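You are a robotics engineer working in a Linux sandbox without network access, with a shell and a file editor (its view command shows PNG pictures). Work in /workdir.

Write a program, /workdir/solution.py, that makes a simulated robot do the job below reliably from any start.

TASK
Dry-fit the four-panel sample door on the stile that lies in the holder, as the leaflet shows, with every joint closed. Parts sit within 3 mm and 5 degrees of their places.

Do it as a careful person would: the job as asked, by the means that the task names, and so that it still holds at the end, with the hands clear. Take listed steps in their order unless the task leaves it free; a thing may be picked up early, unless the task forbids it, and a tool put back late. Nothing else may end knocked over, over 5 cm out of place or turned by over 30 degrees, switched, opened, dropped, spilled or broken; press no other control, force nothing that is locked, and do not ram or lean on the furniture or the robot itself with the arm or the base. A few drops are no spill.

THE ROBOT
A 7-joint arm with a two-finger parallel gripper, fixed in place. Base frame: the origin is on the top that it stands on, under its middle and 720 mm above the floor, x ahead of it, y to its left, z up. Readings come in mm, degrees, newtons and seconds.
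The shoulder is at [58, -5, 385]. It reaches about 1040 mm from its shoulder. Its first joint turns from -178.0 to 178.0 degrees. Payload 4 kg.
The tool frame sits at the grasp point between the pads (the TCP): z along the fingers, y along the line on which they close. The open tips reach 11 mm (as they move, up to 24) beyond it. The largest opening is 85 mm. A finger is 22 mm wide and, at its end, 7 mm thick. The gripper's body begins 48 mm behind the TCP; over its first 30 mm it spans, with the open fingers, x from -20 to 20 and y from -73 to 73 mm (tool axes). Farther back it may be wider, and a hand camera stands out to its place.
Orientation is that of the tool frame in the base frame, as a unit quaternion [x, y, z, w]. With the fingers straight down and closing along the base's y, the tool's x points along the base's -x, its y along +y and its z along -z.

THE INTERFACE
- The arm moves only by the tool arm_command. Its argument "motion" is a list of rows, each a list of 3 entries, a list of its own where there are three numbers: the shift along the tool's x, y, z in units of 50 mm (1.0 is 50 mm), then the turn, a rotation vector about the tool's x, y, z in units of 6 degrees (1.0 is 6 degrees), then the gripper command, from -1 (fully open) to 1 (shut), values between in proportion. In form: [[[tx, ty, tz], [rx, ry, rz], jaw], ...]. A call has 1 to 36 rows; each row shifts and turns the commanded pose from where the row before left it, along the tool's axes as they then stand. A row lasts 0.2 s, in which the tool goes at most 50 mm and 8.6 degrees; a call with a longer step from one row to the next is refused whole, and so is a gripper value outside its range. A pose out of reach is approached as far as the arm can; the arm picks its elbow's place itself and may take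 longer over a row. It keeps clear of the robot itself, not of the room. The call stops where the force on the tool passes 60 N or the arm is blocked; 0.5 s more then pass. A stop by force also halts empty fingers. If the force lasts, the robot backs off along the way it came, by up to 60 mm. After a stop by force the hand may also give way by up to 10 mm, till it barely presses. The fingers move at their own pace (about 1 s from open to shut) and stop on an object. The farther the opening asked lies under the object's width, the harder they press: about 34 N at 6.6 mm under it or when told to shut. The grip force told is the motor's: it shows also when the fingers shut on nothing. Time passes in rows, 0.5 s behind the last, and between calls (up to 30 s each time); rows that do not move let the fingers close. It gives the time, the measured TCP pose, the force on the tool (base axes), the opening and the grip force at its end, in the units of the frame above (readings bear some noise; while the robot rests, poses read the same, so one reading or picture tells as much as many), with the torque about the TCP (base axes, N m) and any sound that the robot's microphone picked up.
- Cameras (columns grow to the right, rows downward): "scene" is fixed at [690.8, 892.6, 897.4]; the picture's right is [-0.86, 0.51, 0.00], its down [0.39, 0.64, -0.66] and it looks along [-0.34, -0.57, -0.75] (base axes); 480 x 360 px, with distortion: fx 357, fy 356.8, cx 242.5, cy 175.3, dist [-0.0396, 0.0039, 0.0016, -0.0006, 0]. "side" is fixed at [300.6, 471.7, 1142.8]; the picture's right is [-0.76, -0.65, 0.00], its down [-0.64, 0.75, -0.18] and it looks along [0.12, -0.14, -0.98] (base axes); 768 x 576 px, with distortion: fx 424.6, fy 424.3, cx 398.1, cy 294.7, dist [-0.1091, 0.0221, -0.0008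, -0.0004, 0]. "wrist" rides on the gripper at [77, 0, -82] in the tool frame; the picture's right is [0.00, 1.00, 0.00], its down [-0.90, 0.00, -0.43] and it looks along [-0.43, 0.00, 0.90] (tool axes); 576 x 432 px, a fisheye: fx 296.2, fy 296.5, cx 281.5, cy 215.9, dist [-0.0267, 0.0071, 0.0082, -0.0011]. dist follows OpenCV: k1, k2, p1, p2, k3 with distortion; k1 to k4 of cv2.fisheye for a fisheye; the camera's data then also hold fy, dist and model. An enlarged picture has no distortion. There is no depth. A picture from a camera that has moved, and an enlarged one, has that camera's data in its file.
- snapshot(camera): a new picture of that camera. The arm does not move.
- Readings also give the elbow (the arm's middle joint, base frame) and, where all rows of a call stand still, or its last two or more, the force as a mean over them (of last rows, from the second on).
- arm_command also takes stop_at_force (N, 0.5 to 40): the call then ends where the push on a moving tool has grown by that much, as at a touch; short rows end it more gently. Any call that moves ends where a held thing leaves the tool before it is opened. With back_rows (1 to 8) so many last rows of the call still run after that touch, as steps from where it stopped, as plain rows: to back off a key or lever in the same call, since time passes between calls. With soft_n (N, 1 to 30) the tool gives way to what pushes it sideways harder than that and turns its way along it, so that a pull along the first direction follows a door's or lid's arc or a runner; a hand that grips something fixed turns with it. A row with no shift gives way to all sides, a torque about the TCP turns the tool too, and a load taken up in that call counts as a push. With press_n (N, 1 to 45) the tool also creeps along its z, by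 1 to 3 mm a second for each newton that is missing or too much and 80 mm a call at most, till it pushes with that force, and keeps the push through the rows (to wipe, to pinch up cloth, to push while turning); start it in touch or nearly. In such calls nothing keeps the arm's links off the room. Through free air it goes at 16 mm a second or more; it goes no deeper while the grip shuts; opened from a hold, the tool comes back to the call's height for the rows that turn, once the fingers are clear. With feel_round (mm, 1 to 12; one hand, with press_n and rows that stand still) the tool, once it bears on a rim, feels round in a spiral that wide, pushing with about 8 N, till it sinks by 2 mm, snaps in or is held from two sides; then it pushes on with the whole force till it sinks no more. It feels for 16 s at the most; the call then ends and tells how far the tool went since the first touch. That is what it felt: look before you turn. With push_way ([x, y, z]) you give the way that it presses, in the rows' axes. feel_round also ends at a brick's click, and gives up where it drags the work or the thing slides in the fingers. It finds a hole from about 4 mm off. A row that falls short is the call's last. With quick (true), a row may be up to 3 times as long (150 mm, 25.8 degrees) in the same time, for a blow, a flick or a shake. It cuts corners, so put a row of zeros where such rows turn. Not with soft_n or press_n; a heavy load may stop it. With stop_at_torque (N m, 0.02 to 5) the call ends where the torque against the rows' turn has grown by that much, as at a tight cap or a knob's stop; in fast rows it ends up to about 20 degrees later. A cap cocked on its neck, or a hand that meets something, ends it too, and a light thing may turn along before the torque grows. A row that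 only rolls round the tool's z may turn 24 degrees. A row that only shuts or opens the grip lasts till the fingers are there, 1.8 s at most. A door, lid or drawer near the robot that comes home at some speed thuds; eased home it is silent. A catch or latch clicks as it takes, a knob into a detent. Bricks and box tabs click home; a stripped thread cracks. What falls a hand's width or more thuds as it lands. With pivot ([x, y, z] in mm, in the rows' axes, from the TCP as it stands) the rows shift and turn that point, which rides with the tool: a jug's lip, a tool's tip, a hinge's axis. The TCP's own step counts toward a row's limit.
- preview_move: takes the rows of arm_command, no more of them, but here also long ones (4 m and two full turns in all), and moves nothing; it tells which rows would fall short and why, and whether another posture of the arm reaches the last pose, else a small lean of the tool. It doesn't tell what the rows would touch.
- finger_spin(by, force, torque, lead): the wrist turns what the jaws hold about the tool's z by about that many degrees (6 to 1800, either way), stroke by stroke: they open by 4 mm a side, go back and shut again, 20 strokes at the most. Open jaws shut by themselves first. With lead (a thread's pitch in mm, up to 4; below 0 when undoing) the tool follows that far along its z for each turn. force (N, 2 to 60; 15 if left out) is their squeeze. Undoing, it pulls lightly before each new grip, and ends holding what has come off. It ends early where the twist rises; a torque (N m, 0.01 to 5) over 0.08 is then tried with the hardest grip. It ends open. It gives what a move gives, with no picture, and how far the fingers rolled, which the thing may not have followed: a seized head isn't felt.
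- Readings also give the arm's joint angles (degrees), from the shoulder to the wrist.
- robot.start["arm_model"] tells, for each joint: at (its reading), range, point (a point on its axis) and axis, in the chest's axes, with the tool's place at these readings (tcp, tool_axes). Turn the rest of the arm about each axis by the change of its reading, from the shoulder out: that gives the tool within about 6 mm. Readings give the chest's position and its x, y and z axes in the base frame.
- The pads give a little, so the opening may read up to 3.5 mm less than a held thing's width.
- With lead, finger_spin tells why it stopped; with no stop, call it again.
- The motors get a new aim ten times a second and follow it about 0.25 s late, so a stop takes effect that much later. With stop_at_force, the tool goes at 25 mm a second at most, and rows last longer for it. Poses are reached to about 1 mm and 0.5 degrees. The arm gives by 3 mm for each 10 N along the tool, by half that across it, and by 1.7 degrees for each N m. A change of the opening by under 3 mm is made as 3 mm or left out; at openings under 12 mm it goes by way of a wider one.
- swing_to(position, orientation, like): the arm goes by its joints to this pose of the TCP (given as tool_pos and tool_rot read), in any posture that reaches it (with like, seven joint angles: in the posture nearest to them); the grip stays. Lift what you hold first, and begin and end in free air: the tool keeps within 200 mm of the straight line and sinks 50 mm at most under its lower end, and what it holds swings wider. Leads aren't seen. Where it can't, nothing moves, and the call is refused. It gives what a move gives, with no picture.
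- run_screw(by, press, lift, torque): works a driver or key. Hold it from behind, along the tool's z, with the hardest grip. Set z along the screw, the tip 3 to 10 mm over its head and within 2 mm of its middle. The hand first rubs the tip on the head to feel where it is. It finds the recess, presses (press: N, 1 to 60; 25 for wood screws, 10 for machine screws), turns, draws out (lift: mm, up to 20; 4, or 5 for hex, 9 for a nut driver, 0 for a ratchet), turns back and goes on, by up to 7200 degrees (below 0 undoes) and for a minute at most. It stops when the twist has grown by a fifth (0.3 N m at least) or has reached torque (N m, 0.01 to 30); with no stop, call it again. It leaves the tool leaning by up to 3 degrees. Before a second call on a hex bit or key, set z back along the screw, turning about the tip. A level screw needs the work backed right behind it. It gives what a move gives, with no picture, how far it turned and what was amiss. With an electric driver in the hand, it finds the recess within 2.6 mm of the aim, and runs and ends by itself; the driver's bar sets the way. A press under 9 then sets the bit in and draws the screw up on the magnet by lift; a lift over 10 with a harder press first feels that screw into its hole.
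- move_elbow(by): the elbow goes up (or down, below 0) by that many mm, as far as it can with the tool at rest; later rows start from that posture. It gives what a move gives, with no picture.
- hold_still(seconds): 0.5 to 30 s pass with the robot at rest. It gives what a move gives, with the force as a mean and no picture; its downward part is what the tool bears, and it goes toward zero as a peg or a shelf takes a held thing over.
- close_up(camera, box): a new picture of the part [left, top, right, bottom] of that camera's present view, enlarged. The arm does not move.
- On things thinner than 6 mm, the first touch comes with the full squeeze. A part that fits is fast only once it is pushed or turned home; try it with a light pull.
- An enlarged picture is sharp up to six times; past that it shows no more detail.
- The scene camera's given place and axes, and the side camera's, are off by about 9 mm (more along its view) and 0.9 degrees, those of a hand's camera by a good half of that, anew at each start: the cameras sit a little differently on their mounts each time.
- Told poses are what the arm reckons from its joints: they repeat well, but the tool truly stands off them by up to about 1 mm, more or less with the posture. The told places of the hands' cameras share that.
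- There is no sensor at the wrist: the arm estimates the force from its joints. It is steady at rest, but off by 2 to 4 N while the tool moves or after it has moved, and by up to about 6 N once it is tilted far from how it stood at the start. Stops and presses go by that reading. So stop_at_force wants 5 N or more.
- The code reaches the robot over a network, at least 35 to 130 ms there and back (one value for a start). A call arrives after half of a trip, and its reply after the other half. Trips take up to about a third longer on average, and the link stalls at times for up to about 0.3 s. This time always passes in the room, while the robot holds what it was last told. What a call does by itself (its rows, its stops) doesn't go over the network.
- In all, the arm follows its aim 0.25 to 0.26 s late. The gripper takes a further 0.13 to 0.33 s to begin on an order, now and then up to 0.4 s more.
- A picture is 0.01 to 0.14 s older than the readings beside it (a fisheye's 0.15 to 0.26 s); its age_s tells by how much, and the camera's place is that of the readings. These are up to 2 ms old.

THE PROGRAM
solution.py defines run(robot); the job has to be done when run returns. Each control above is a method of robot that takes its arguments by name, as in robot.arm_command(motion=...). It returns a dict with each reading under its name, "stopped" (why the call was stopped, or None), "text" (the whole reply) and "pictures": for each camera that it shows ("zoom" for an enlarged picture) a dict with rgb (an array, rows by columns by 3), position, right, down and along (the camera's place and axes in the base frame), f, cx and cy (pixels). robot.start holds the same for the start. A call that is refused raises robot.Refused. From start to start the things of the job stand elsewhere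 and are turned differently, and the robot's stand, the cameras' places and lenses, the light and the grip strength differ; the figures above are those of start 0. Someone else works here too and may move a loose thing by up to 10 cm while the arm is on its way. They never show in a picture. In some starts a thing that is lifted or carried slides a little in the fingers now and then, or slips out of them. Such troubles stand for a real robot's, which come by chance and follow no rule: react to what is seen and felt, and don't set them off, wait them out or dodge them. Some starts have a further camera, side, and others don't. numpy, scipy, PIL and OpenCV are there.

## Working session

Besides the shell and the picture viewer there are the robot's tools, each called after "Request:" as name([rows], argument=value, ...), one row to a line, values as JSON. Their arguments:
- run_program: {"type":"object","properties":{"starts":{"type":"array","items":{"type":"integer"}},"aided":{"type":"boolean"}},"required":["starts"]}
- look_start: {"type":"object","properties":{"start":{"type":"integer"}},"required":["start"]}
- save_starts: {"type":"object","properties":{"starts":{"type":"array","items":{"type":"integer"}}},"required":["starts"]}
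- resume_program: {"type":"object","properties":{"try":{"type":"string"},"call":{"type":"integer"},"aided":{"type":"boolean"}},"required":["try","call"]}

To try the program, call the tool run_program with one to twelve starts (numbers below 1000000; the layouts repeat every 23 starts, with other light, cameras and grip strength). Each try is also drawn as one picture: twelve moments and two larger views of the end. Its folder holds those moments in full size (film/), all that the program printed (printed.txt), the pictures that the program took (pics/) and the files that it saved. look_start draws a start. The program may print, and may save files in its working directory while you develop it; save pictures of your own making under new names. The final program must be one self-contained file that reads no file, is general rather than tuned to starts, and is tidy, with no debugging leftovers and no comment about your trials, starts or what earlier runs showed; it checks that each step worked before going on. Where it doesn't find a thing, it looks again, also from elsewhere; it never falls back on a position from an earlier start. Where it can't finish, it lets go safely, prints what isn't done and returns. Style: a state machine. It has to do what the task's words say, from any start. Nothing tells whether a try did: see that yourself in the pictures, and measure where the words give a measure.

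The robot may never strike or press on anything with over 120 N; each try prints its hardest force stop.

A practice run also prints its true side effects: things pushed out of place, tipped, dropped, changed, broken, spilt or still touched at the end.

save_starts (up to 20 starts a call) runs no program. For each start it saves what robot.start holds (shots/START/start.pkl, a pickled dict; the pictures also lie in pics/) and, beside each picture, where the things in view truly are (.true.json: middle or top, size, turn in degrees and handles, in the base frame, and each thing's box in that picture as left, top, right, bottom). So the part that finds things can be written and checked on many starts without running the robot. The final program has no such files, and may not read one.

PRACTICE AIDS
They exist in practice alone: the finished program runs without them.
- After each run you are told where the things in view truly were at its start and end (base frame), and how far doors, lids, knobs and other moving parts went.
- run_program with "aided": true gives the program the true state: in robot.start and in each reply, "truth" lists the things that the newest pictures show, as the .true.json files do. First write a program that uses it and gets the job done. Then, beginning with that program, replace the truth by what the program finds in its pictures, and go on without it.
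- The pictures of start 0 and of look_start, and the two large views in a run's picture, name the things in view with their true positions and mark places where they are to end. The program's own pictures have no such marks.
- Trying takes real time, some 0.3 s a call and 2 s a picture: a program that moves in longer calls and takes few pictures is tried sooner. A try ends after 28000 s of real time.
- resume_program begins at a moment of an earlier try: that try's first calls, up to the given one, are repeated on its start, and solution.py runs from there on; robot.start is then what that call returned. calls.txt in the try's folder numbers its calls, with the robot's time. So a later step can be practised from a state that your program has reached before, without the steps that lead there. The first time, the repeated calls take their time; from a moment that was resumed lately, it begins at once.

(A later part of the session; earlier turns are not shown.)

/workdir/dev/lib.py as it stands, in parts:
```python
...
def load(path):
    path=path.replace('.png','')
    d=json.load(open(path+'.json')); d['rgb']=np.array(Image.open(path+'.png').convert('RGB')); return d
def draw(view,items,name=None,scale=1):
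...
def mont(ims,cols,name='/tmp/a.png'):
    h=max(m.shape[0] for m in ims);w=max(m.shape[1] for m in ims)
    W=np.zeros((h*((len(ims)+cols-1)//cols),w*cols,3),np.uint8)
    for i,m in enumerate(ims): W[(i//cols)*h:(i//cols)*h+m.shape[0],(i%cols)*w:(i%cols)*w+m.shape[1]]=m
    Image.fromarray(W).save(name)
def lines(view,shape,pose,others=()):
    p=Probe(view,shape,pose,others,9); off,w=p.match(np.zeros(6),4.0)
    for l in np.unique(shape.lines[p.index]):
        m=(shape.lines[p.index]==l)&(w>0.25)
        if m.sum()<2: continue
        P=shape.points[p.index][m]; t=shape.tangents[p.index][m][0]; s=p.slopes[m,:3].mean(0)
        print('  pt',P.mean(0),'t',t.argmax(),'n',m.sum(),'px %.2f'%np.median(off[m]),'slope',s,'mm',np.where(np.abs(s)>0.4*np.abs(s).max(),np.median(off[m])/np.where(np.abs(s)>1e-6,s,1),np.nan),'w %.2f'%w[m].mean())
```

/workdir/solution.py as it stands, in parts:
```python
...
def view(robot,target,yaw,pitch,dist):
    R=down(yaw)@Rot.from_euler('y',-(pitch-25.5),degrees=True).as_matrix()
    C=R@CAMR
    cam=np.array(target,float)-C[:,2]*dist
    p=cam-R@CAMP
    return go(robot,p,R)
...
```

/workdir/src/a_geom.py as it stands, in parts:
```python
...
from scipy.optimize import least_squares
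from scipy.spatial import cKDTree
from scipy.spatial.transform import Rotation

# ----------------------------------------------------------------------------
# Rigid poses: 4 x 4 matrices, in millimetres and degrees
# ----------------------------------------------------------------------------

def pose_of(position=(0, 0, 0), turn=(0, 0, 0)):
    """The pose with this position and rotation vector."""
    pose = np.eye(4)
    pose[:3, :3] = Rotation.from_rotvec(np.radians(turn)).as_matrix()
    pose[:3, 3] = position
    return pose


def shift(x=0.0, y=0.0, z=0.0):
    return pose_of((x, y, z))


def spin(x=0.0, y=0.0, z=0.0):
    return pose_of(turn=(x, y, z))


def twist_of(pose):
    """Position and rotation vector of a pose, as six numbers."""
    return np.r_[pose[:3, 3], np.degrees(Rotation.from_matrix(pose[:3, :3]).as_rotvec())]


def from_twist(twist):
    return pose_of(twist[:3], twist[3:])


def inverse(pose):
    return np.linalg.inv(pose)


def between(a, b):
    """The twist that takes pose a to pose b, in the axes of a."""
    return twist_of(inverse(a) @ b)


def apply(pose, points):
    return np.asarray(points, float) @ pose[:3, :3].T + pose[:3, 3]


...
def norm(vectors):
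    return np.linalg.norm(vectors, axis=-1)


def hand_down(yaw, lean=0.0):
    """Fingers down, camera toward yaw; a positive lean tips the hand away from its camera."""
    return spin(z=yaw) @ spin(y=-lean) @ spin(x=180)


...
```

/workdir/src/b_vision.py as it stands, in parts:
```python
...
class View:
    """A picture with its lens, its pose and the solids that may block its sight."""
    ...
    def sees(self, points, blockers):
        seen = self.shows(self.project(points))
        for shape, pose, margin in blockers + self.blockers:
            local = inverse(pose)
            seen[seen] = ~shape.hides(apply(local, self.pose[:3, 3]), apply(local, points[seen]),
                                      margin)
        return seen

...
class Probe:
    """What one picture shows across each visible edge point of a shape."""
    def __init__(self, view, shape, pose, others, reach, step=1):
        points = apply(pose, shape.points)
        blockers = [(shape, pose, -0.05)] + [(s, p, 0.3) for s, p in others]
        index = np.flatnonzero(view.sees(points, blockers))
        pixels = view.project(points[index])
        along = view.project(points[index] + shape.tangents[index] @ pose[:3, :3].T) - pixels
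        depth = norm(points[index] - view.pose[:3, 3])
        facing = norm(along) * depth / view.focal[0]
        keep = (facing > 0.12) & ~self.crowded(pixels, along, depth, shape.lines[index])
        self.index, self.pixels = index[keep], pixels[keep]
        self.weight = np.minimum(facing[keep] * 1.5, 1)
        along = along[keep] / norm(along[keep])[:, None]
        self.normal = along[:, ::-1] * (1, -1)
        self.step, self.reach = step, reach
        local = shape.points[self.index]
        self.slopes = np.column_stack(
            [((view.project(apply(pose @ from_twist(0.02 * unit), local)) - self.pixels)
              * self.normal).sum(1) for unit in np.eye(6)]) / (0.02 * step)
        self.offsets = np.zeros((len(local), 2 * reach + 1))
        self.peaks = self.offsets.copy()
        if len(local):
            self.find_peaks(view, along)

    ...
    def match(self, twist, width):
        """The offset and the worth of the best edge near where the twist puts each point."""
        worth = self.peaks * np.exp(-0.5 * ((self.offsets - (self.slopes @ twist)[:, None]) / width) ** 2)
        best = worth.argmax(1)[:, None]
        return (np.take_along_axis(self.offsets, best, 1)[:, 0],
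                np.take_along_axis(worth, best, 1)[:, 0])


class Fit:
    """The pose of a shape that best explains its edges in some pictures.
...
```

View /tmp/b.png

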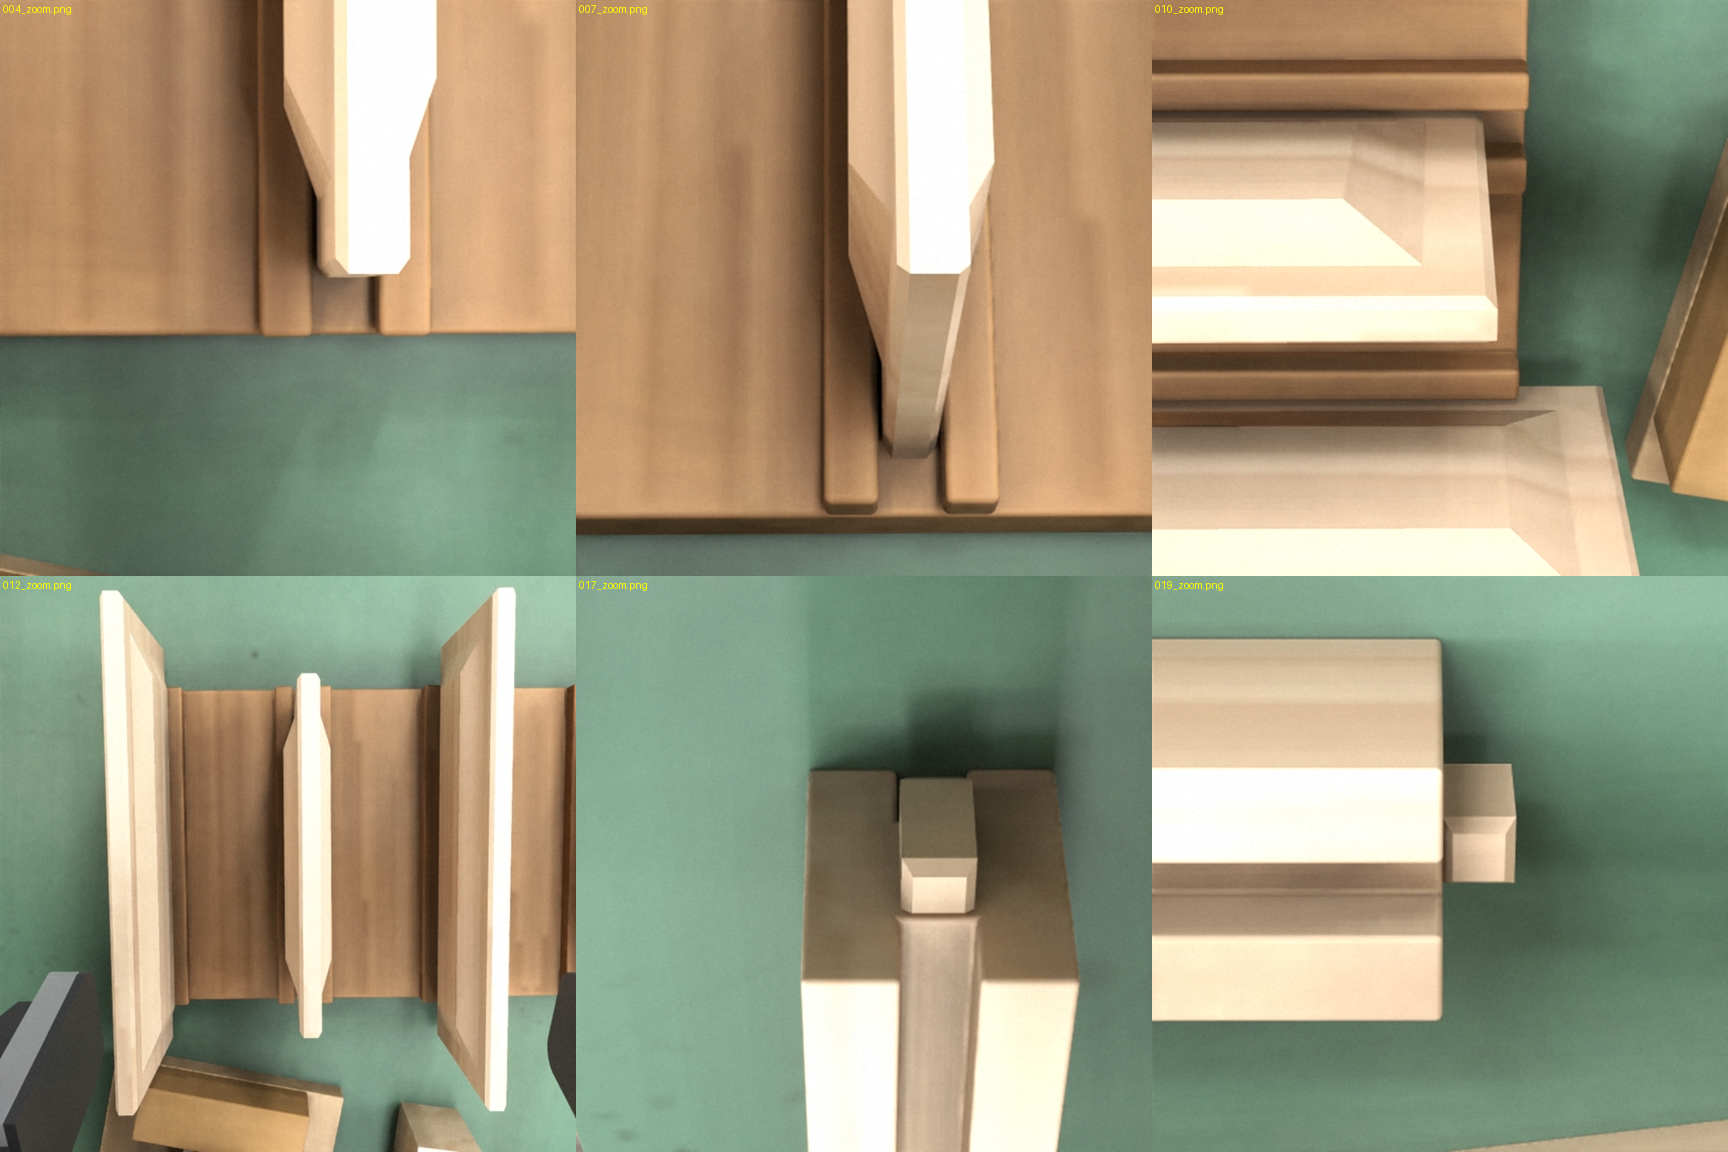

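```bash
cd /workdir; python3 - <<'EOF'
s=open('src/a_geom.py').read()
i=s.index('# ----------------------------------------------------------------------------\n# Shapes')
s=s[:i].replace('from scipy.spatial import cKDTree','from scipy.spatial import ConvexHull, cKDTree')+'''# ----------------------------------------------------------------------------
# Shapes: unions of convex solids. Every part has x along the door, y through
# it and z up, about its own middle.
# ----------------------------------------------------------------------------

class Shape:
    """Convex solids, each given by its corners, with sample points along the outer edges."""

    def __init__(self, solids, spacing=2.0):
        planes = []
        for corners in solids:
            faces = ConvexHull(corners).equations
            planes.append(faces[np.unique(faces.round(4) + 0.0, axis=0, return_index=True)[1]])
        self.planes = np.vstack(planes)
        self.starts = np.cumsum([0] + [len(p) for p in planes[:-1]])
        self.low, self.high = np.vstack(solids).min(0), np.vstack(solids).max(0)
        edges = []
        for corners, faces in zip(solids, planes):
            on = np.abs(corners @ faces[:, :3].T + faces[:, 3]) < 1e-3
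            for i, j in itertools.combinations(range(len(corners)), 2):
                if (on[i] & on[j]).sum() == 2:
                    edges.append(self.edge(corners[i], corners[j], faces[on[i] & on[j], :3], spacing))
        self.points, self.tangents, self.faces = map(np.concatenate, zip(*edges))
        self.lines = np.repeat(np.arange(len(edges)), [len(e[0]) for e in edges])

    def edge(self, a, b, faces, spacing):
        """Points, tangents and face normals where this edge is not buried in another solid."""
        count = round(norm(b - a) / spacing - 0.4)
        points = a + (b - a) * (np.arange(count)[:, None] + 0.5) / max(count, 1)
        for mix in ((1, -0.2), (-0.2, 1)):
            points = points[~self.holds(points + 0.05 * np.dot(mix, faces))]
        count = len(points)
        return points, np.tile((b - a) / norm(b - a), (count, 1)), np.tile(faces, (count, 1, 1))

    def distance(self, points):
        """About how far outside the solid each point lies; below zero inside."""
        heights = points @ self.planes[:, :3].T + self.planes[:, 3]
        return np.maximum.reduceat(heights, self.starts, axis=1).min(1)

    def holds(self, points):
        return self.distance(points) < 0

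    def hides(self, eye, points, margin):
        """Which points this solid hides from the eye (both in its own frame)."""
        heights = points @ self.planes[:, :3].T + self.planes[:, 3] - margin
        rates = (eye - points) @ self.planes[:, :3].T
        rates[np.abs(rates) < 1e-9] = 1e-9
        crossing = -heights / rates
        enters = np.maximum.reduceat(np.where(rates < 0, crossing, 0), self.starts, axis=1)
        leaves = np.minimum.reduceat(np.where(rates > 0, crossing, 1), self.starts, axis=1)
        return (leaves > enters).any(1)

    def corners(self):
        return box(*np.column_stack([self.low, self.high]).ravel())


def box(x0, x1, y0, y1, z0, z1):
    return np.array(list(itertools.product((x0, x1), (y0, y1), (z0, z1))), float)


def slab(length, width, z0, z1, x=0.0, y=0.0):
    return box(x - length / 2, x + length / 2, y - width / 2, y + width / 2, z0, z1)


def tenon(length, height, x=0.0):
    """A tongue with chamfered upper and lower ends."""
    half, cut = height / 2, 2 * CHAMFER
    return np.vstack([slab(length, TONGUE, CHAMFER - half, half - CHAMFER, x),
                      slab(length - cut, TONGUE - cut, -half, half, x)])


THICK = 26.0            # of stiles, rails and muntins
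GROOVE = 7.6            # width of the grooves
GROOVE_DEPTH = 8.0
TONGUE = 7.0            # thickness of tenons and panel rims
CHAMFER = 1.2
TENON = 24.0            # length of a rail's tenons
RAIL = 140.0            # a rail from shoulder to shoulder
STILE_LENGTH = 424.0
STILE_HEIGHT = 40.0
STILE_TOP = 52.0        # top of the stile in the holder
RAIL_WIDTH = {"wide": 60.0, "lock": 50.0, "narrow": 40.0}
RAIL_PLACE = {"wide": -170.0, "lock": -15.0, "narrow": 180.0}
BAY_WIDTH = {"short": 100.0, "long": 150.0}
BAY_PLACE = {"short": -90.0, "long": 85.0}
PANEL_HEIGHT = 70.5
MUNTIN_HEIGHT = 30.0


def cheeks(length, height):
    return [slab(length, (THICK - GROOVE) / 2, -height / 2, height / 2, y=side * (THICK + GROOVE) / 4)
            for side in (-1, 1)]


def stile_shape():
    ends = [-STILE_LENGTH / 2, STILE_LENGTH / 2]
    ends[1:1] = [x + side * (RAIL_WIDTH[name] / 2 - 8.8)
                 for name, x in RAIL_PLACE.items() for side in (-1, 1)]
    tops = (20, -6, 12, -6, 12, -6, 20)
    core = [box(a, b, -GROOVE / 2, GROOVE / 2, -20, top) for a, b, top in zip(ends, ends[1:], tops)]
    return Shape(cheeks(STILE_LENGTH, STILE_HEIGHT) + core)


def rail_shape(name):
    half = RAIL_WIDTH[name] / 2
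    left = -half if name == "wide" else GROOVE_DEPTH - half
    right = half if name == "narrow" else half - GROOVE_DEPTH
    core = box(left, right, -GROOVE / 2, GROOVE / 2, -RAIL / 2, RAIL / 2)
    return Shape(cheeks(2 * half, RAIL) + [core, tenon(2 * half - 18, RAIL + 2 * TENON)])


def muntin_shape(bay):
    body, core = BAY_WIDTH[bay] - 2, MUNTIN_HEIGHT - 2 * GROOVE_DEPTH
    stubs = [tenon(7.0, core, side * (body + 7) / 2) for side in (-1, 1)]
    return Shape(cheeks(body, MUNTIN_HEIGHT) + [slab(body, GROOVE, -core / 2, core / 2)] + stubs)


def panel_shape(bay):
    def layer(inset, thickness):
        half = PANEL_HEIGHT / 2 - inset
        return slab(BAY_WIDTH[bay] + 14 - 2 * inset, thickness, -half, half)

    return Shape([np.vstack([layer(0, TONGUE - 2 * CHAMFER), layer(CHAMFER, TONGUE)]),
                  np.vstack([layer(11, TONGUE), layer(22, 16)])])


def finger_reach(opening):
    """How far the finger tips reach beyond the TCP."""
    return float(np.interp(opening, (0, 26, 50, 70, 85), (24, 23.5, 20.5, 16, 11)))


def hand_shape(opening):
    """The gripper with its camera in the tool frame, about as it takes up room."""
    half, tip = opening / 2, finger_reach(opening)
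    solids = [slab(40, 76, -100, -48), slab(76, 90, -260, -95), box(-50, -25, -18, 18, -120, -80),
              box(66, 101, -18, 18, -110, -83), box(30, 88, -46, 46, -170, -135)]
    for side in (-1, 1):
        solids.append(slab(23, 10, tip - 40, tip, y=side * (half + 5)))
        solids.append(np.vstack([slab(38, 20, tip - 44, tip - 36, y=side * (half + 10)),
                                 slab(38, 62, -75, -62, y=side * 41)]))
    return Shape(solids, spacing=6.0)


STILE = stile_shape()
LOOSE_STILE = Shape([slab(STILE_LENGTH, THICK, -20, 20)])
RAILS = {name: rail_shape(name) for name in RAIL_WIDTH}
MUNTINS = {bay: muntin_shape(bay) for bay in BAY_WIDTH}
PANELS = {bay: panel_shape(bay) for bay in BAY_WIDTH}
HOLDER = Shape([slab(470, 100, 0, 12)]
               + [slab(22, 67, 12, 36, x=s * 224) for s in (-1, 1)]
               + [slab(89, 20, 12, 36, x=s * 145.5, y=t * 23.5) for s in (-1, 1) for t in (-1, 1)])
BLOCK = Shape([slab(100, 270, 0, 34)])
STAND = Shape([slab(130, 220, 0, 12)]
              + [slab(130, 7, 12, 20, y=y + s * 8) for y in (-90, -30, 30, 90) for s in (-1, 1)])
'''
open('src/a_geom.py','w').write(s)
s=open('src/b_vision.py').read()
s=s.replace('''        index = np.flatnonzero(view.sees(points, blockers))
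''','''        eye = apply(inverse(pose), view.pose[:3, 3])
        fronts = (np.einsum("nij,nj->ni", shape.faces, eye - shape.points) > 0).sum(1)
        index = np.flatnonzero(fronts > 0)
        index = index[view.sees(points[index], blockers)]
''').replace("self.weight = np.minimum(facing[keep] * 1.5, 1)","self.weight = np.minimum(facing[keep] * 1.5, 1) * np.where(fronts[self.index] == 1, 1.0, 0.5)")
open('src/b_vision.py','w').write(s)
EOF
cat > dev/t2.py <<'EOF'
exec(open('/workdir/dev/lib.py').read())
R='runs/00%d_start0/pics/%03d_zoom'
m=np.load('/tmp/m0.npy'); ims=[]
P=shift(277,609,47.25)@spin(z=101)
for i,sh,g in (((5,18),RAILS['wide'],shift(223,-103,104)@spin(z=92)),((5,33),RAILS['lock'],shift(423,-96,104)@spin(z=92)),
   ((5,35),MUNTINS['short'],shift(433,411,15)@spin(z=85)),((7,19),MUNTINS['short'],shift(433,411,15)@spin(z=85)),((5,41),PANELS['short'],shift(395,632,47.25)@spin(z=101)),((7,4),PANELS['short'],P),((7,7),PANELS['short'],P),((7,10),PANELS['short'],P),((7,12),PANELS['short'],P)):
    v=View(load(R%i),m); f=Fit([v],sh,g,[2,2,.3,.3,.3,1]); print(i,between(g,f.pose),f.support)
    if i in ((7,10),(7,4),(7,19)): lines(v,sh,f.pose)
    ims.append(draw(v,[(sh,f.pose)]))
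mont(ims[3:],3)
EOF
python3 dev/t2.py
```

```text
(5, 18) [ 0.51 -0.62 -0.82  0.04  0.04 -0.02] [0.96 0.87 0.95 0.84 0.94 0.89]
(5, 33) [ 0.41  0.48 -0.85  0.47 -0.31 -0.24] [0.95 0.78 0.73 0.69 0.9  0.96]
(5, 35) [ 0.97 -0.93 -0.54  0.06 -0.08  0.23] [0.91 0.99 0.92 1.   0.92 0.98]
(7, 19) [-0.1  -0.09 -0.56  0.33 -0.51  0.07] [0.95 0.91 0.93 0.98 0.89 0.87]
  pt [-49. -13.   0.] t 2 n 15 px 0.27 slope [-10.81  -0.25  -0.  ] mm [-0.02   nan   nan] w 0.83
  pt [-35. -13. -15.] t 0 n 14 px 0.36 slope [0.   9.33 3.73] mm [ nan 0.04  nan] w 0.59
  pt [-49.   -8.4  15. ] t 1 n 4 px -0.18 slope [-11.6    0.     0.13] mm [0.02  nan  nan] w 0.91
  pt [-37. -13.  15.] t 0 n 12 px -0.21 slope [ 0.   10.59  5.23] mm [  nan -0.02 -0.04] w 0.76
  pt [-36.   -3.8  15. ] t 0 n 13 px 0.36 slope [0.   9.94 5.63] mm [ nan 0.04 0.06] w 0.89
  pt [-49.    3.8  11. ] t 2 n 4 px 0.50 slope [-10.88  -0.2   -0.  ] mm [-0.05   nan   nan] w 0.79
  pt [-49.    8.4  15. ] t 1 n 4 px 0.14 slope [-10.97   0.     0.12] mm [-0.01   nan   nan] w 0.86
  pt [-36.    3.8  15. ] t 0 n 13 px -0.84 slope [0.   9.45 5.92] mm [  nan -0.09 -0.14] w 0.78
  pt [-36.  13.  15.] t 0 n 13 px -0.23 slope [0.   8.91 6.22] mm [  nan -0.03 -0.04] w 0.90
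  pt [-56.   -3.5   0. ] t 2 n 5 px -0.88 slope [-10.41  -1.21  -0.  ] mm [0.08  nan  nan] w 0.86
  pt [-52.5  -3.5  -5.8] t 0 n 3 px 2.27 slope [0.   9.13 4.46] mm [ nan 0.25 0.51] w 0.72
  pt [-56.    0.    5.8] t 1 n 3 px -0.99 slope [-10.68   0.     0.66] mm [0.09  nan  nan] w 0.87
  pt [-52.5  -3.5   5.8] t 0 n 3 px 0.15 slope [-0.    9.56  5.07] mm [ nan 0.02 0.03] w 0.75
  pt [-52.5   3.5   5.8] t 0 n 3 px 0.07 slope [0.   9.14 5.32] mm [ nan 0.01 0.01] w 0.86
  pt [-54.8   0.    7. ] t 1 n 2 px 1.13 slope [-10.75  -0.     0.57] mm [-0.11   nan   nan] w 0.79
  pt [-52.5  -2.3   7. ] t 0 n 2 px -0.08 slope [-0.    9.53  5.18] mm [  nan -0.01 -0.02] w 0.65
  pt [-52.5   2.3   7. ] t 0 n 2 px 4.62 slope [0.   9.25 5.35] mm [ nan 0.5  0.86] w 0.45
  pt [-50.2   0.    7. ] t 1 n 2 px -1.87 slope [-10.76   0.     0.21] mm [0.17  nan  nan] w 0.75
(5, 41) [ 1.73 -1.14  0.34  0.05  0.03  0.46] [1.   0.62 0.92 0.48 0.99 0.66]
(7, 4) [-2.42 -2.25  0.13  0.13  0.37  0.47] [0.44 0.63 0.56 0.56 0.21 0.62]
  pt [-44.     2.3   35.25] t 0 n 13 px 0.37 slope [ 0.   10.69 -0.43] mm [ nan 0.03  nan] w 0.67
  pt [-49.71  -3.5   34.05] t 0 n 6 px -0.38 slope [ 0.   10.61 -0.82] mm [  nan -0.04   nan] w 0.81
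  pt [-49.71   3.5  -34.05] t 0 n 4 px 2.13 slope [ 0.    7.41 -0.17] mm [ nan 0.29  nan] w 0.74
  pt [-42.61   3.5   34.05] t 0 n 13 px 0.15 slope [ 0.   10.61 -0.34] mm [ nan 0.01  nan] w 0.75
  pt [-39.12  -6.31  17.38] t 0 n 6 px 0.04 slope [ 3.27  9.02 -0.42] mm [nan  0. nan] w 0.87
  pt [-40.5    5.75 -18.75] t 0 n 8 px 0.67 slope [-2.73  7.46 -0.33] mm [ nan 0.09  nan] w 0.85
  pt [-40.5    5.75  18.75] t 0 n 8 px -0.80 slope [-4.14  8.74 -0.56] mm [ 0.19 -0.09   nan] w 0.64
  pt [-31.    -8.    13.25] t 0 n 4 px -1.01 slope [ 0.    9.36 -0.87] mm [  nan -0.11   nan] w 0.85
  pt [-35.     8.     4.66] t 2 n 7 px 1.94 slope [0.22 8.95 0.  ] mm [ nan 0.22  nan] w 0.78
  pt [-31.     8.    13.25] t 0 n 4 px 2.01 slope [-0.    9.37 -0.03] mm [ nan 0.21  nan] w 0.81
(7, 7) [-0.4   0.66  0.12  0.36  0.47  0.31] [0.52 0.75 0.5  0.69 0.6  0.74]
(7, 10) [-0.28 -0.88  0.01  0.14 -0.19  0.5 ] [0.64 0.52 0.55 0.47 0.62 0.48]
  pt [-57.    -2.3    1.95] t 2 n 33 px 0.01 slope [-6.66 -0.58  0.  ] mm [-0. nan nan] w 0.85
  pt [-57.     0.    35.25] t 1 n 2 px 0.16 slope [-7.75 -0.    0.4 ] mm [-0.02   nan   nan] w 0.90
  pt [-38.14  -2.3   35.25] t 0 n 14 px 1.74 slope [0.   6.72 3.99] mm [ nan 0.26 0.44] w 0.32
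  pt [-35.     2.3   35.25] t 0 n 22 px 2.82 slope [0.   6.53 4.1 ] mm [ nan 0.43 0.69] w 0.71
  pt [-55.8   -3.5    1.94] t 2 n 32 px -2.12 slope [-6.68 -0.49  0.  ] mm [0.32  nan  nan] w 0.44
  pt [-17.36  -3.5  -34.05] t 0 n 18 px 1.95 slope [0.   5.38 2.1 ] mm [ nan 0.36  nan] w 0.42
  pt [-34.49  -3.5   34.05] t 0 n 21 px 0.01 slope [0.   6.74 3.91] mm [nan  0.  0.] w 0.71
  pt [-34.49   3.5   34.05] t 0 n 21 px -0.06 slope [0.   6.46 4.07] mm [  nan -0.01 -0.01] w 0.90
  pt [-40.5   -5.75 -18.75] t 0 n 8 px -1.15 slope [-0.01  5.7   2.34] mm [  nan -0.2  -0.49] w 0.54
  pt [-40.5   -5.75  18.75] t 0 n 8 px -1.26 slope [4.69 4.81 2.73] mm [-0.27 -0.26 -0.46] w 0.71
  pt [-20.    -8.   -13.25] t 0 n 15 px -0.38 slope [0.   5.87 2.41] mm [  nan -0.07 -0.16] w 0.70
  pt [-22.    -8.    13.25] t 0 n 13 px 4.69 slope [0.   6.42 3.07] mm [ nan 0.73 1.53] w 0.37
(7, 12) [ 0.29 -0.83  0.31 -0.05  0.05  0.75] [1.   0.86 0.93 0.79 0.97 0.83]
```

View /tmp/a.png

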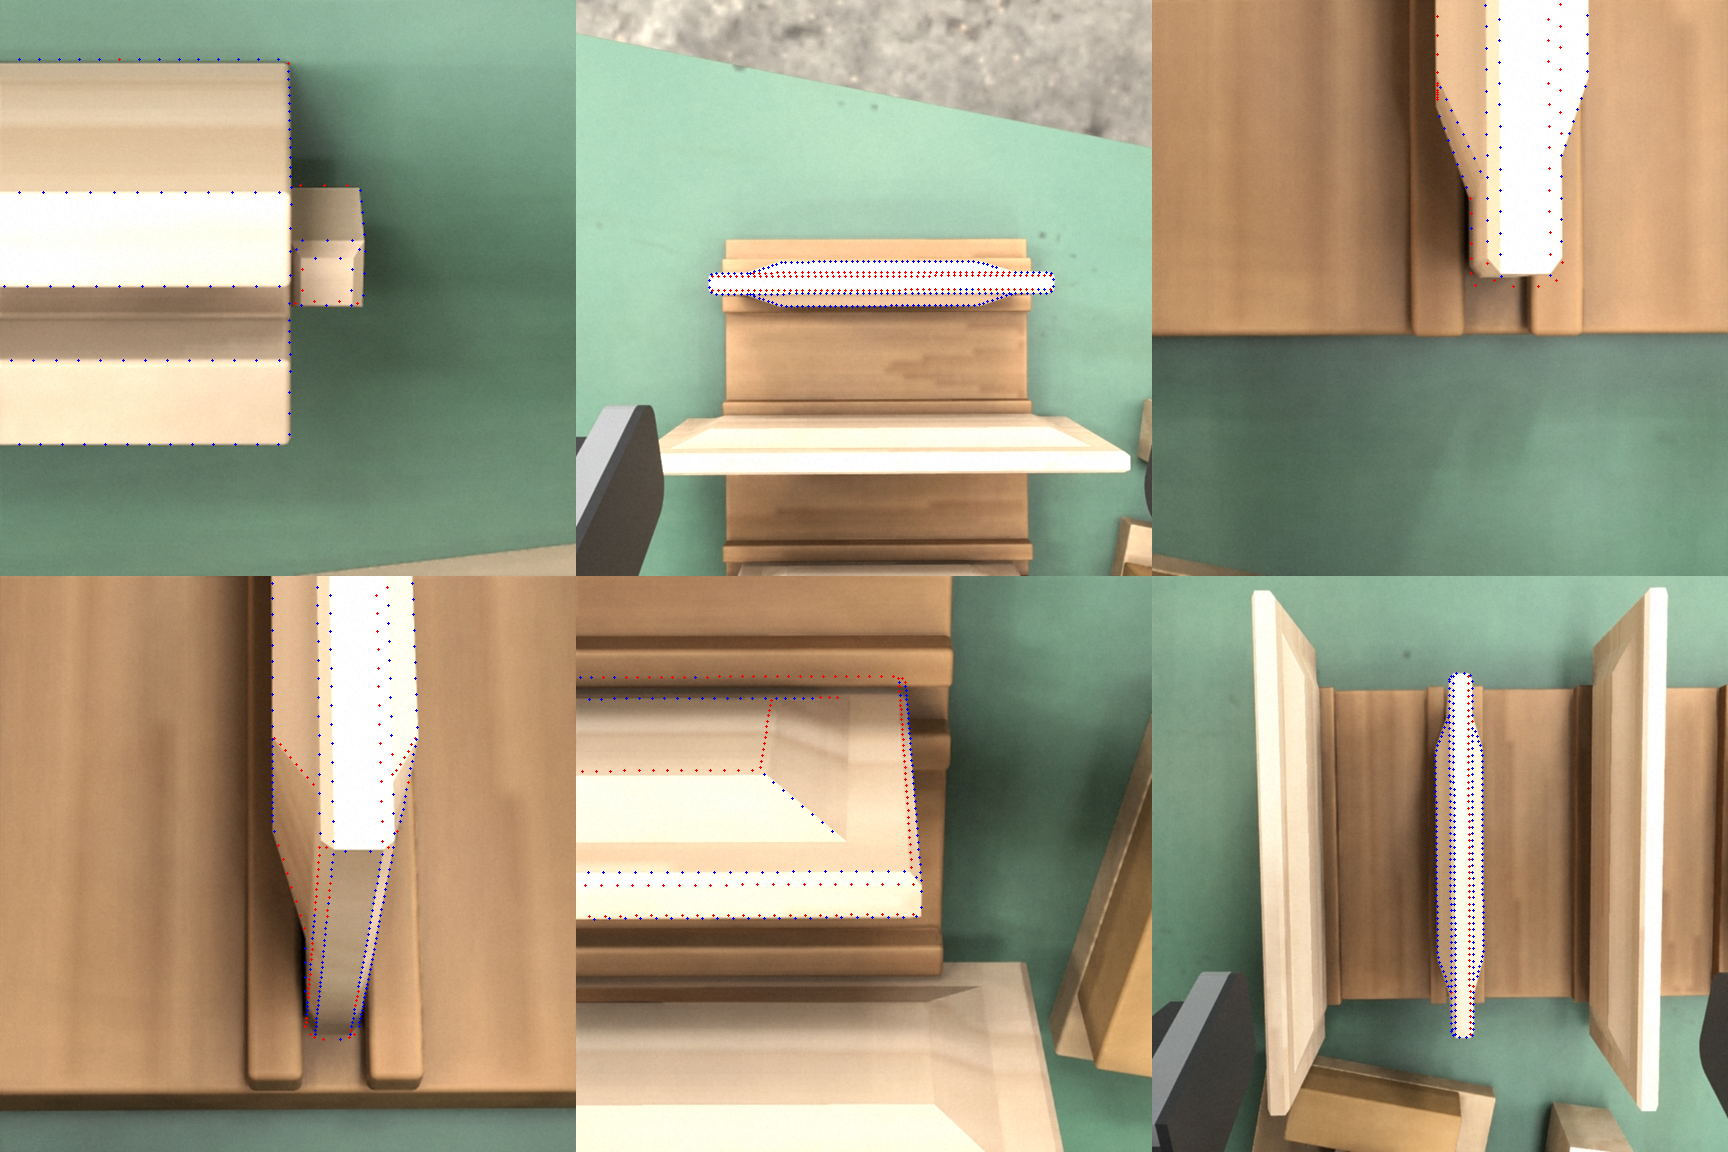

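```bash
cd /workdir; cat > dev/t3.py <<'EOF'
exec(open('/workdir/dev/lib.py').read())
R='runs/00%d_start0/pics/%03d_zoom'
m=np.load('/tmp/m0.npy')
P=shift(277,609,47.25)@spin(z=101)
def ps(a,b,c,cy,H=70.5,L=114,T=7):
    def layer(inset,th):
        half=H/2-inset; return slab(L-2*inset,th,-half,half)
    return Shape([np.vstack([layer(0,T-2*cy),layer(c,T)]),np.vstack([layer(a,T),layer(b,16)])])
V=[View(load(R%i),m) for i in ((7,4),(7,7),(7,10),(7,12))]
def sc(*a):
    sh=ps(*a); out=[]
    for v in V:
        f=Fit([v],sh,P@shift(0,-.8,0),[1,1,.5,.4,.4,.6]); p=Probe(v,sh,f.pose,[],4); out.append((p.match(np.zeros(6),1.0)[1]*p.weight).sum()/p.weight.sum())
    return np.array(out)
for a in (9,10,11,12):
    for b in (20,21,22,23): s=sc(a,b,1.2,1.2); print(a,b,s,round(s.sum(),3))
for c,cy in ((1,1),(1.2,1.2),(1.5,1.2),(1.5,1.5),(1.4,1.4)): s=sc(10,21,c,cy); print(c,cy,s,round(s.sum(),3))
EOF
python3 dev/t3.py
```

```text
9 20 [0.54 0.55 0.43 0.66] 2.185
9 21 [0.53 0.59 0.47 0.68] 2.277
9 22 [0.43 0.54 0.42 0.66] 2.051
9 23 [0.35 0.48 0.4  0.62] 1.858
10 20 [0.5  0.55 0.43 0.67] 2.156
10 21 [0.56 0.6  0.49 0.68] 2.336
10 22 [0.46 0.52 0.42 0.65] 2.049
10 23 [0.37 0.46 0.41 0.61] 1.853
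11 20 [0.47 0.54 0.43 0.67] 2.105
11 21 [0.45 0.56 0.48 0.66] 2.155
11 22 [0.48 0.49 0.4  0.62] 1.999
11 23 [0.41 0.43 0.41 0.6 ] 1.844
12 20 [0.44 0.53 0.42 0.65] 2.049
12 21 [0.39 0.56 0.47 0.64] 2.057
12 22 [0.42 0.5  0.41 0.61] 1.934
12 23 [0.42 0.48 0.4  0.58] 1.892
1 1 [0.53 0.52 0.48 0.66] 2.186
1.2 1.2 [0.56 0.6  0.49 0.68] 2.336
1.5 1.2 [0.56 0.61 0.56 0.68] 2.405
1.5 1.5 [0.5  0.5  0.53 0.64] 2.173
1.4 1.4 [0.51 0.52 0.53 0.66] 2.218
```

```bash
cd /workdir; python3 - <<'EOF'
s=open('src/a_geom.py').read()
s=s.replace("layer(CHAMFER, TONGUE)","layer(1.5, TONGUE)").replace("layer(11, TONGUE), layer(22, 16)","layer(9.6, TONGUE), layer(21, 16)")
open('src/a_geom.py','w').write(s)
EOF
cat > /tmp/main.py <<'EOF'
def run(robot):
    np.set_printoptions(precision=2,suppress=True,linewidth=170)
    def pose(r): 
        T=np.eye(4);T[:3,:3]=Rotation.from_quat(r['tool_rot']).as_matrix();T[:3,3]=r['tool_pos'];return T
    st={}
    def go(T):
        r=robot.swing_to(position=T[:3,3].tolist(),orientation=Rotation.from_matrix(T[:3,:3]).as_quat().tolist()); st['aim']=T
        print('swing',twist_of(pose(r)@inverse(T))[3:],pose(r)[:3,3]-T[:3,3],r['joint angles'])
    def mv(Ts,tag,hold=0):
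        rows=[]
        for T in Ts:
            t=between(st['aim'],T); rows.append([(t[:3]/50).tolist(),(t[3:]/6).tolist(),0.4]); st['aim']=T
        rows+=[[[0,0,0],[0,0,0],0.4]]*hold
        r=robot.arm_command(motion=rows)
        if tag: print(tag,pose(r)[:3,3]-T[:3,3],twist_of(pose(r)@inverse(T))[3:],r['wrist_force'])
    rng=np.random.default_rng(0)
    for G in (shift(265,100,300)@hand_down(0,-25),shift(265,350,260)@hand_down(90,20)):
        go(G)
        mv([G],'zero',2);mv([G],'zero',2)
        print('vertical only')
        for k in range(6):
            T=shift(*rng.uniform(-.7,.7,2),0)@G
            mv([shift(z=10)@T],None); mv([shift(z=z)@T for z in (7,4,2,0)],'v',2)
        print('dither')
        for k in range(6):
            T=shift(*rng.uniform(-.7,.7,2),0)@G
            mv([shift(4,4,10)@T@spin(1,1,1)]*2+[shift(z*.4,z*.4,z)@T@spin(z/10,z/10,z/10) for z in (7,4,2,1,0)],'d',2)
        print('slow descent')
        for k in range(1,9): mv([shift(z=-3*k)@T],'s',1)
        print('hold')
        for k in range(3): mv([st['aim']],'h',10)
        print('small steps')
        for k in range(10): mv([shift(y=.3)@st['aim']],'y',2)
        for k in range(6): mv([shift(x=.3)@st['aim']],'x',2)
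EOF
cat src/a_geom.py /tmp/main.py > solution.py
```

```text
(no output)
```

Request:
run_program(starts=[0], aided=true)

```text
start 0: the program ran to its end; ended at 144 s after 96 calls; force stops 0; side effects: none; picture: runs/008_start0/film.png
truly, at the start (base frame, mm): door stile middle [368.0, 292.0, 20.0], turned 93.0 degrees; wide door rail middle [223.0, -103.0, 104.0], turned 92.0 degrees; lock rail middle [423.0, -96.0, 104.0], turned 92.0 degrees; narrow door rail middle [323.0, -99.0, 104.0], turned 92.0 degrees; short raised panel middle [395.0, 632.0, 47.0], turned 101.0 degrees; short raised panel middle [277.0, 609.0, 47.0], turned 101.0 degrees; short muntin middle [433.0, 411.0, 15.0], turned 85.0 degrees; long raised panel middle [336.0, 621.0, 47.0], turned 101.0 degrees; long raised panel middle [218.0, 597.0, 47.0], turned 101.0 degrees; long muntin middle [428.0, 190.0, 15.0], turned 95.0 degrees; door stile middle [265.0, 270.0, 32.0], turned 90.0 degrees; rail block middle [323.0, -99.0, 17.0], turned 92.0 degrees
truly, at the end (base frame, mm): door stile middle [368.0, 292.0, 20.0], turned 93.0 degrees; wide door rail middle [223.0, -103.0, 104.0], turned 92.0 degrees; lock rail middle [423.0, -96.0, 104.0], turned 92.0 degrees; narrow door rail middle [323.0, -99.0, 104.0], turned 92.0 degrees; short raised panel middle [395.0, 632.0, 47.0], turned 101.0 degrees; short raised panel middle [277.0, 609.0, 47.0], turned 101.0 degrees; short muntin middle [433.0, 411.0, 15.0], turned 85.0 degrees; long raised panel middle [336.0, 621.0, 47.0], turned 101.0 degrees; long raised panel middle [218.0, 597.0, 47.0], turned 101.0 degrees; long muntin middle [428.0, 190.0, 15.0], turned 95.0 degrees; door stile middle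 [265.0, 270.0, 32.0], turned 90.0 degrees; leaflet middle [45.0, 552.0, 133.0], turned 97.0 degrees; panel stand middle [306.0, 615.0, 10.0], turned 101.0 degrees

swing [-0.13 -0.15 -0.11] [-0.3  0.5  0.2] [50.0, 15.7, 0.1, 123.7, -27.9, 27.7, 63.3]
zero [-0.2  0.5  0.2] [ 0.03 -0.15 -0.11] [0.2, 0.9, -0.2]
zero [-0.2  0.5  0.2] [ 0.03 -0.15 -0.11] [0.1, 0.9, -0.2]
vertical only
v [-0.36  0.36 -0.1 ] [ 0.03 -0.15 -0.11] [0.2, 0.0, 0.4]
v [-0.1  -0.57  0.1 ] [ 0.03 -0.15 -0.11] [-0.7, 0.2, 0.4]
v [ 0.04 -0.41  0.5 ] [ 0.03 -0.15 -0.11] [1.3, 0.5, 1.7]
v [-0.26  0.06  0.1 ] [ 0.03 -0.15 -0.11] [0.2, 0.1, 0.0]
v [-0.19 -0.01  0.1 ] [ 0.03 -0.15 -0.11] [0.6, -0.8, 0.3]
v [-0.44  0.07  0.4 ] [ 0.03 -0.15 -0.11] [0.3, 0.2, 0.0]
dither
d [-0.48  0.55  0.  ] [-0.05 -0.07 -0.09] [0.7, 1.0, -0.4]
d [-0.11 -0.    0.2 ] [ 0.2   0.19 -0.13] [0.9, -1.0, 0.3]
d [-0.1   0.25  0.1 ] [ 0.28  0.11 -0.15] [0.5, -0.7, 1.2]
d [0.37 0.23 0.  ] [ 0.03 -0.12 -0.27] [0.1, 0.4, 0.4]
d [ 0.05  0.25 -0.1 ] [ 0.19  0.2  -0.21] [0.4, 0.5, 0.1]
d [-0.02  0.33  0.4 ] [ 0.2   0.06 -0.32] [1.2, 0.8, -0.5]
slow descent
s [-0.52  0.03 -0.2 ] [ 0.2   0.06 -0.32] [0.5, 0.4, 0.4]
s [-0.12  0.13 -0.4 ] [ 0.2   0.06 -0.32] [0.4, -0.6, 0.7]
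s [0.08 0.23 0.1 ] [ 0.2   0.06 -0.32] [0.4, -0.5, 0.1]
s [-0.02  0.23  0.1 ] [ 0.2   0.06 -0.32] [0.7, -0.7, 0.8]
s [-0.22  0.13 -0.1 ] [ 0.2   0.06 -0.32] [0.8, 0.1, 0.6]
s [-0.02  0.13  0.  ] [ 0.2   0.06 -0.32] [0.5, 0.1, 0.6]
s [-0.02  0.13  0.3 ] [ 0.2   0.06 -0.32] [0.7, -0.1, 0.8]
s [-0.32  0.03  0.3 ] [ 0.2   0.06 -0.32] [0.5, 0.7, 1.2]
hold
h [-0.32  0.13  0.4 ] [ 0.2   0.06 -0.32] [0.4, 0.6, 1.2]
h [-0.32  0.13  0.4 ] [ 0.2   0.06 -0.32] [0.5, 0.7, 1.1]
h [-0.32  0.13  0.4 ] [ 0.2   0.06 -0.32] [0.5, 0.7, 1.2]
small steps
y [-0.32 -0.17  0.4 ] [ 0.2   0.06 -0.32] [0.5, 0.6, 1.1]
y [0.38 0.23 0.3 ] [ 0.2   0.06 -0.32] [0.6, 0.6, 1.1]
y [ 0.38 -0.07  0.4 ] [ 0.2   0.06 -0.32] [0.6, 0.7, 1.0]
y [ 0.38 -0.37  0.4 ] [ 0.2   0.06 -0.32] [0.6, 0.7, 1.0]
y [0.18 0.93 0.3 ] [ 0.2   0.06 -0.32] [0.5, 0.0, 1.0]
y [0.18 0.63 0.4 ] [ 0.2   0.06 -0.32] [0.5, 0.0, 1.0]
y [0.18 0.33 0.4 ] [ 0.2   0.06 -0.32] [0.5, 0.1, 0.9]
y [0.18 0.03 0.4 ] [ 0.2   0.06 -0.32] [0.5, 0.0, 1.0]
y [0.48 0.33 0.3 ] [ 0.2   0.06 -0.32] [0.4, 0.7, 0.3]
y [0.48 0.03 0.4 ] [ 0.2   0.06 -0.32] [0.3, 0.7, 0.3]
x [0.18 0.03 0.4 ] [ 0.2   0.06 -0.32] [0.3, 0.5, 0.3]
x [-0.12  0.03  0.4 ] [ 0.2   0.06 -0.32] [0.4, 0.5, 0.3]
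x [-0.42  0.03  0.4 ] [ 0.2   0.06 -0.32] [0.3, 0.6, 0.3]
x [-0.22  0.33  0.5 ] [ 0.2   0.06 -0.32] [0.0, 0.6, 0.4]
x [-0.32  0.53  0.4 ] [ 0.2   0.06 -0.32] [0.1, 0.7, 0.4]
x [ 0.38 -0.17  0.3 ] [ 0.2   0.06 -0.32] [-0.1, 1.2, 0.4]
```

```bash
cd /workdir; d=$(ls -d runs/*|tail -1); head -62 $d/printed.txt
```

```text
swing [ 0.11  0.07 -0.02] [-0.1 -0.5 -0.1] [51.2, 19.1, 44.8, 116.9, -16.1, 75.7, 2.6]
zero [-0.1 -0.5 -0.2] [ 0.11  0.18 -0.02] [0.4, -0.2, -0.9]
zero [-0.1 -0.5 -0.2] [ 0.11  0.18 -0.02] [0.5, -0.2, -0.8]
vertical only
v [ 0.21 -0.28  0.3 ] [ 0.11  0.18 -0.02] [-0.1, 0.3, -0.2]
v [-0.16 -0.22 -0.2 ] [ 0.11  0.18 -0.02] [-0.1, -0.2, 0.2]
v [-0.24  0.02  0.  ] [ 0.11  0.18 -0.02] [-0.8, 0.5, 1.0]
v [-0.35  0.38  0.  ] [ 0.11  0.18 -0.02] [0.3, -0.2, 0.6]
v [ 0.04 -0.41  0.3 ] [ 0.11  0.18 -0.02] [-1.4, 0.2, -0.3]
v [0.06 0.1  0.4 ] [ 0.11  0.18 -0.02] [0.5, 1.3, 0.1]
dither
d [ 0.5  -0.05  0.5 ] [-0.14  0.07 -0.09] [0.6, 0.0, 1.0]
d [0.48 0.15 0.2 ] [-0.14  0.07 -0.09] [-0.6, 1.0, 0.3]
d [ 0.19 -0.16  0.2 ] [-0.11  0.07  0.02] [1.0, 0.5, -0.5]
d [ 0.18 -0.09  0.3 ] [-0.11  0.07  0.02] [-0.1, 0.5, -0.7]
d [0.06 0.03 0.  ] [-0.11  0.07  0.02] [0.0, 0.9, -0.1]
d [ 0.56 -0.01  0.4 ] [-0.14  0.07 -0.09] [-0.4, -0.2, 0.0]
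slow descent
s [ 0.76  0.09 -0.1 ] [-0.14  0.07 -0.09] [0.5, 0.1, 0.5]
s [0.86 0.19 0.  ] [-0.14  0.07 -0.09] [0.5, 0.6, 0.6]
s [ 0.56 -0.01  0.5 ] [-0.14  0.07 -0.09] [0.0, 0.4, 0.5]
s [ 0.66 -0.01 -0.2 ] [-0.14  0.07 -0.09] [-0.1, 0.2, 0.5]
s [0.36 0.09 0.1 ] [-0.14  0.07 -0.09] [-0.2, 1.4, -0.9]
s [0.66 0.29 0.5 ] [-0.14  0.07 -0.09] [0.2, 0.4, -0.2]
s [0.76 0.09 0.  ] [-0.14  0.07 -0.09] [-0.4, 0.3, -0.4]
s [1.16 0.29 0.4 ] [-0.14  0.07 -0.09] [-0.4, 0.4, 0.2]
hold
h [1.16 0.29 0.5 ] [-0.14  0.07 -0.09] [-0.5, 0.5, 0.2]
h [1.16 0.29 0.5 ] [-0.14  0.07 -0.09] [-0.5, 0.5, 0.2]
h [1.16 0.29 0.5 ] [-0.14 -0.04 -0.09] [-0.4, 0.4, 0.2]
small steps
y [ 1.16 -0.01  0.5 ] [-0.14  0.07 -0.09] [-0.4, 0.4, 0.2]
y [ 1.16 -0.31  0.5 ] [-0.14 -0.04 -0.09] [-0.4, 0.5, 0.2]
y [ 1.16 -0.61  0.5 ] [-0.14  0.07 -0.09] [-0.4, 0.5, 0.2]
y [ 0.86 -0.21  0.5 ] [-0.14  0.07 -0.09] [-0.5, 0.2, 0.0]
y [ 0.86 -0.51  0.5 ] [-0.14  0.07 -0.09] [-0.4, 0.3, -0.1]
y [ 0.86 -0.81  0.5 ] [-0.14 -0.04 -0.09] [-0.5, 0.2, 0.0]
y [0.66 0.29 0.4 ] [-0.14 -0.04 -0.09] [-0.8, 0.7, -0.4]
y [ 0.66 -0.01  0.4 ] [-0.02  0.07 -0.11] [-1.0, 0.7, -0.4]
y [ 0.66 -0.31  0.4 ] [-0.02  0.07 -0.11] [-0.9, 0.8, -0.5]
y [ 0.66 -0.61  0.4 ] [-0.02  0.07 -0.11] [-1.0, 0.7, -0.5]
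x [0.56 0.39 0.3 ] [-0.02  0.07 -0.11] [-1.4, 0.7, -0.8]
x [0.26 0.39 0.3 ] [-0.02  0.07 -0.11] [-1.3, 0.8, -0.7]
x [ 1.06 -0.31  0.4 ] [-0.02  0.07 -0.11] [-1.2, 0.6, -0.5]
x [ 0.76 -0.21  0.4 ] [-0.02  0.07 -0.11] [-1.1, 0.6, -0.6]
x [ 0.46 -0.21  0.4 ] [-0.14 -0.04 -0.09] [-1.1, 0.5, -0.5]
x [ 0.06 -0.21  0.4 ] [-0.14  0.07 -0.09] [-1.1, 0.6, -0.5]
swing [-0.13 -0.15 -0.11] [-0.3  0.5  0.2] [50.0, 15.7, 0.1, 123.7, -27.9, 27.7, 63.3]
zero [-0.2  0.5  0.2] [ 0.03 -0.15 -0.11] [0.2, 0.9, -0.2]
zero [-0.2  0.5  0.2] [ 0.03 -0.15 -0.11] [0.1, 0.9, -0.2]
vertical only
v [-0.36  0.36 -0.1 ] [ 0.03 -0.15 -0.11] [0.2, 0.0, 0.4]
v [-0.1  -0.57  0.1 ] [ 0.03 -0.15 -0.11] [-0.7, 0.2, 0.4]
v [ 0.04 -0.41  0.5 ] [ 0.03 -0.15 -0.11] [1.3, 0.5, 1.7]
v [-0.26  0.06  0.1 ] [ 0.03 -0.15 -0.11] [0.2, 0.1, 0.0]
v [-0.19 -0.01  0.1 ] [ 0.03 -0.15 -0.11] [0.6, -0.8, 0.3]
v [-0.44  0.07  0.4 ] [ 0.03 -0.15 -0.11] [0.3, 0.2, 0.0]
dither
d [-0.48  0.55  0.  ] [-0.05 -0.07 -0.09] [0.7, 1.0, -0.4]
d [-0.11 -0.    0.2 ] [ 0.2   0.19 -0.13] [0.9, -1.0, 0.3]
d [-0.1   0.25  0.1 ] [ 0.28  0.11 -0.15] [0.5, -0.7, 1.2]
d [0.37 0.23 0.  ] [ 0.03 -0.12 -0.27] [0.1, 0.4, 0.4]
```

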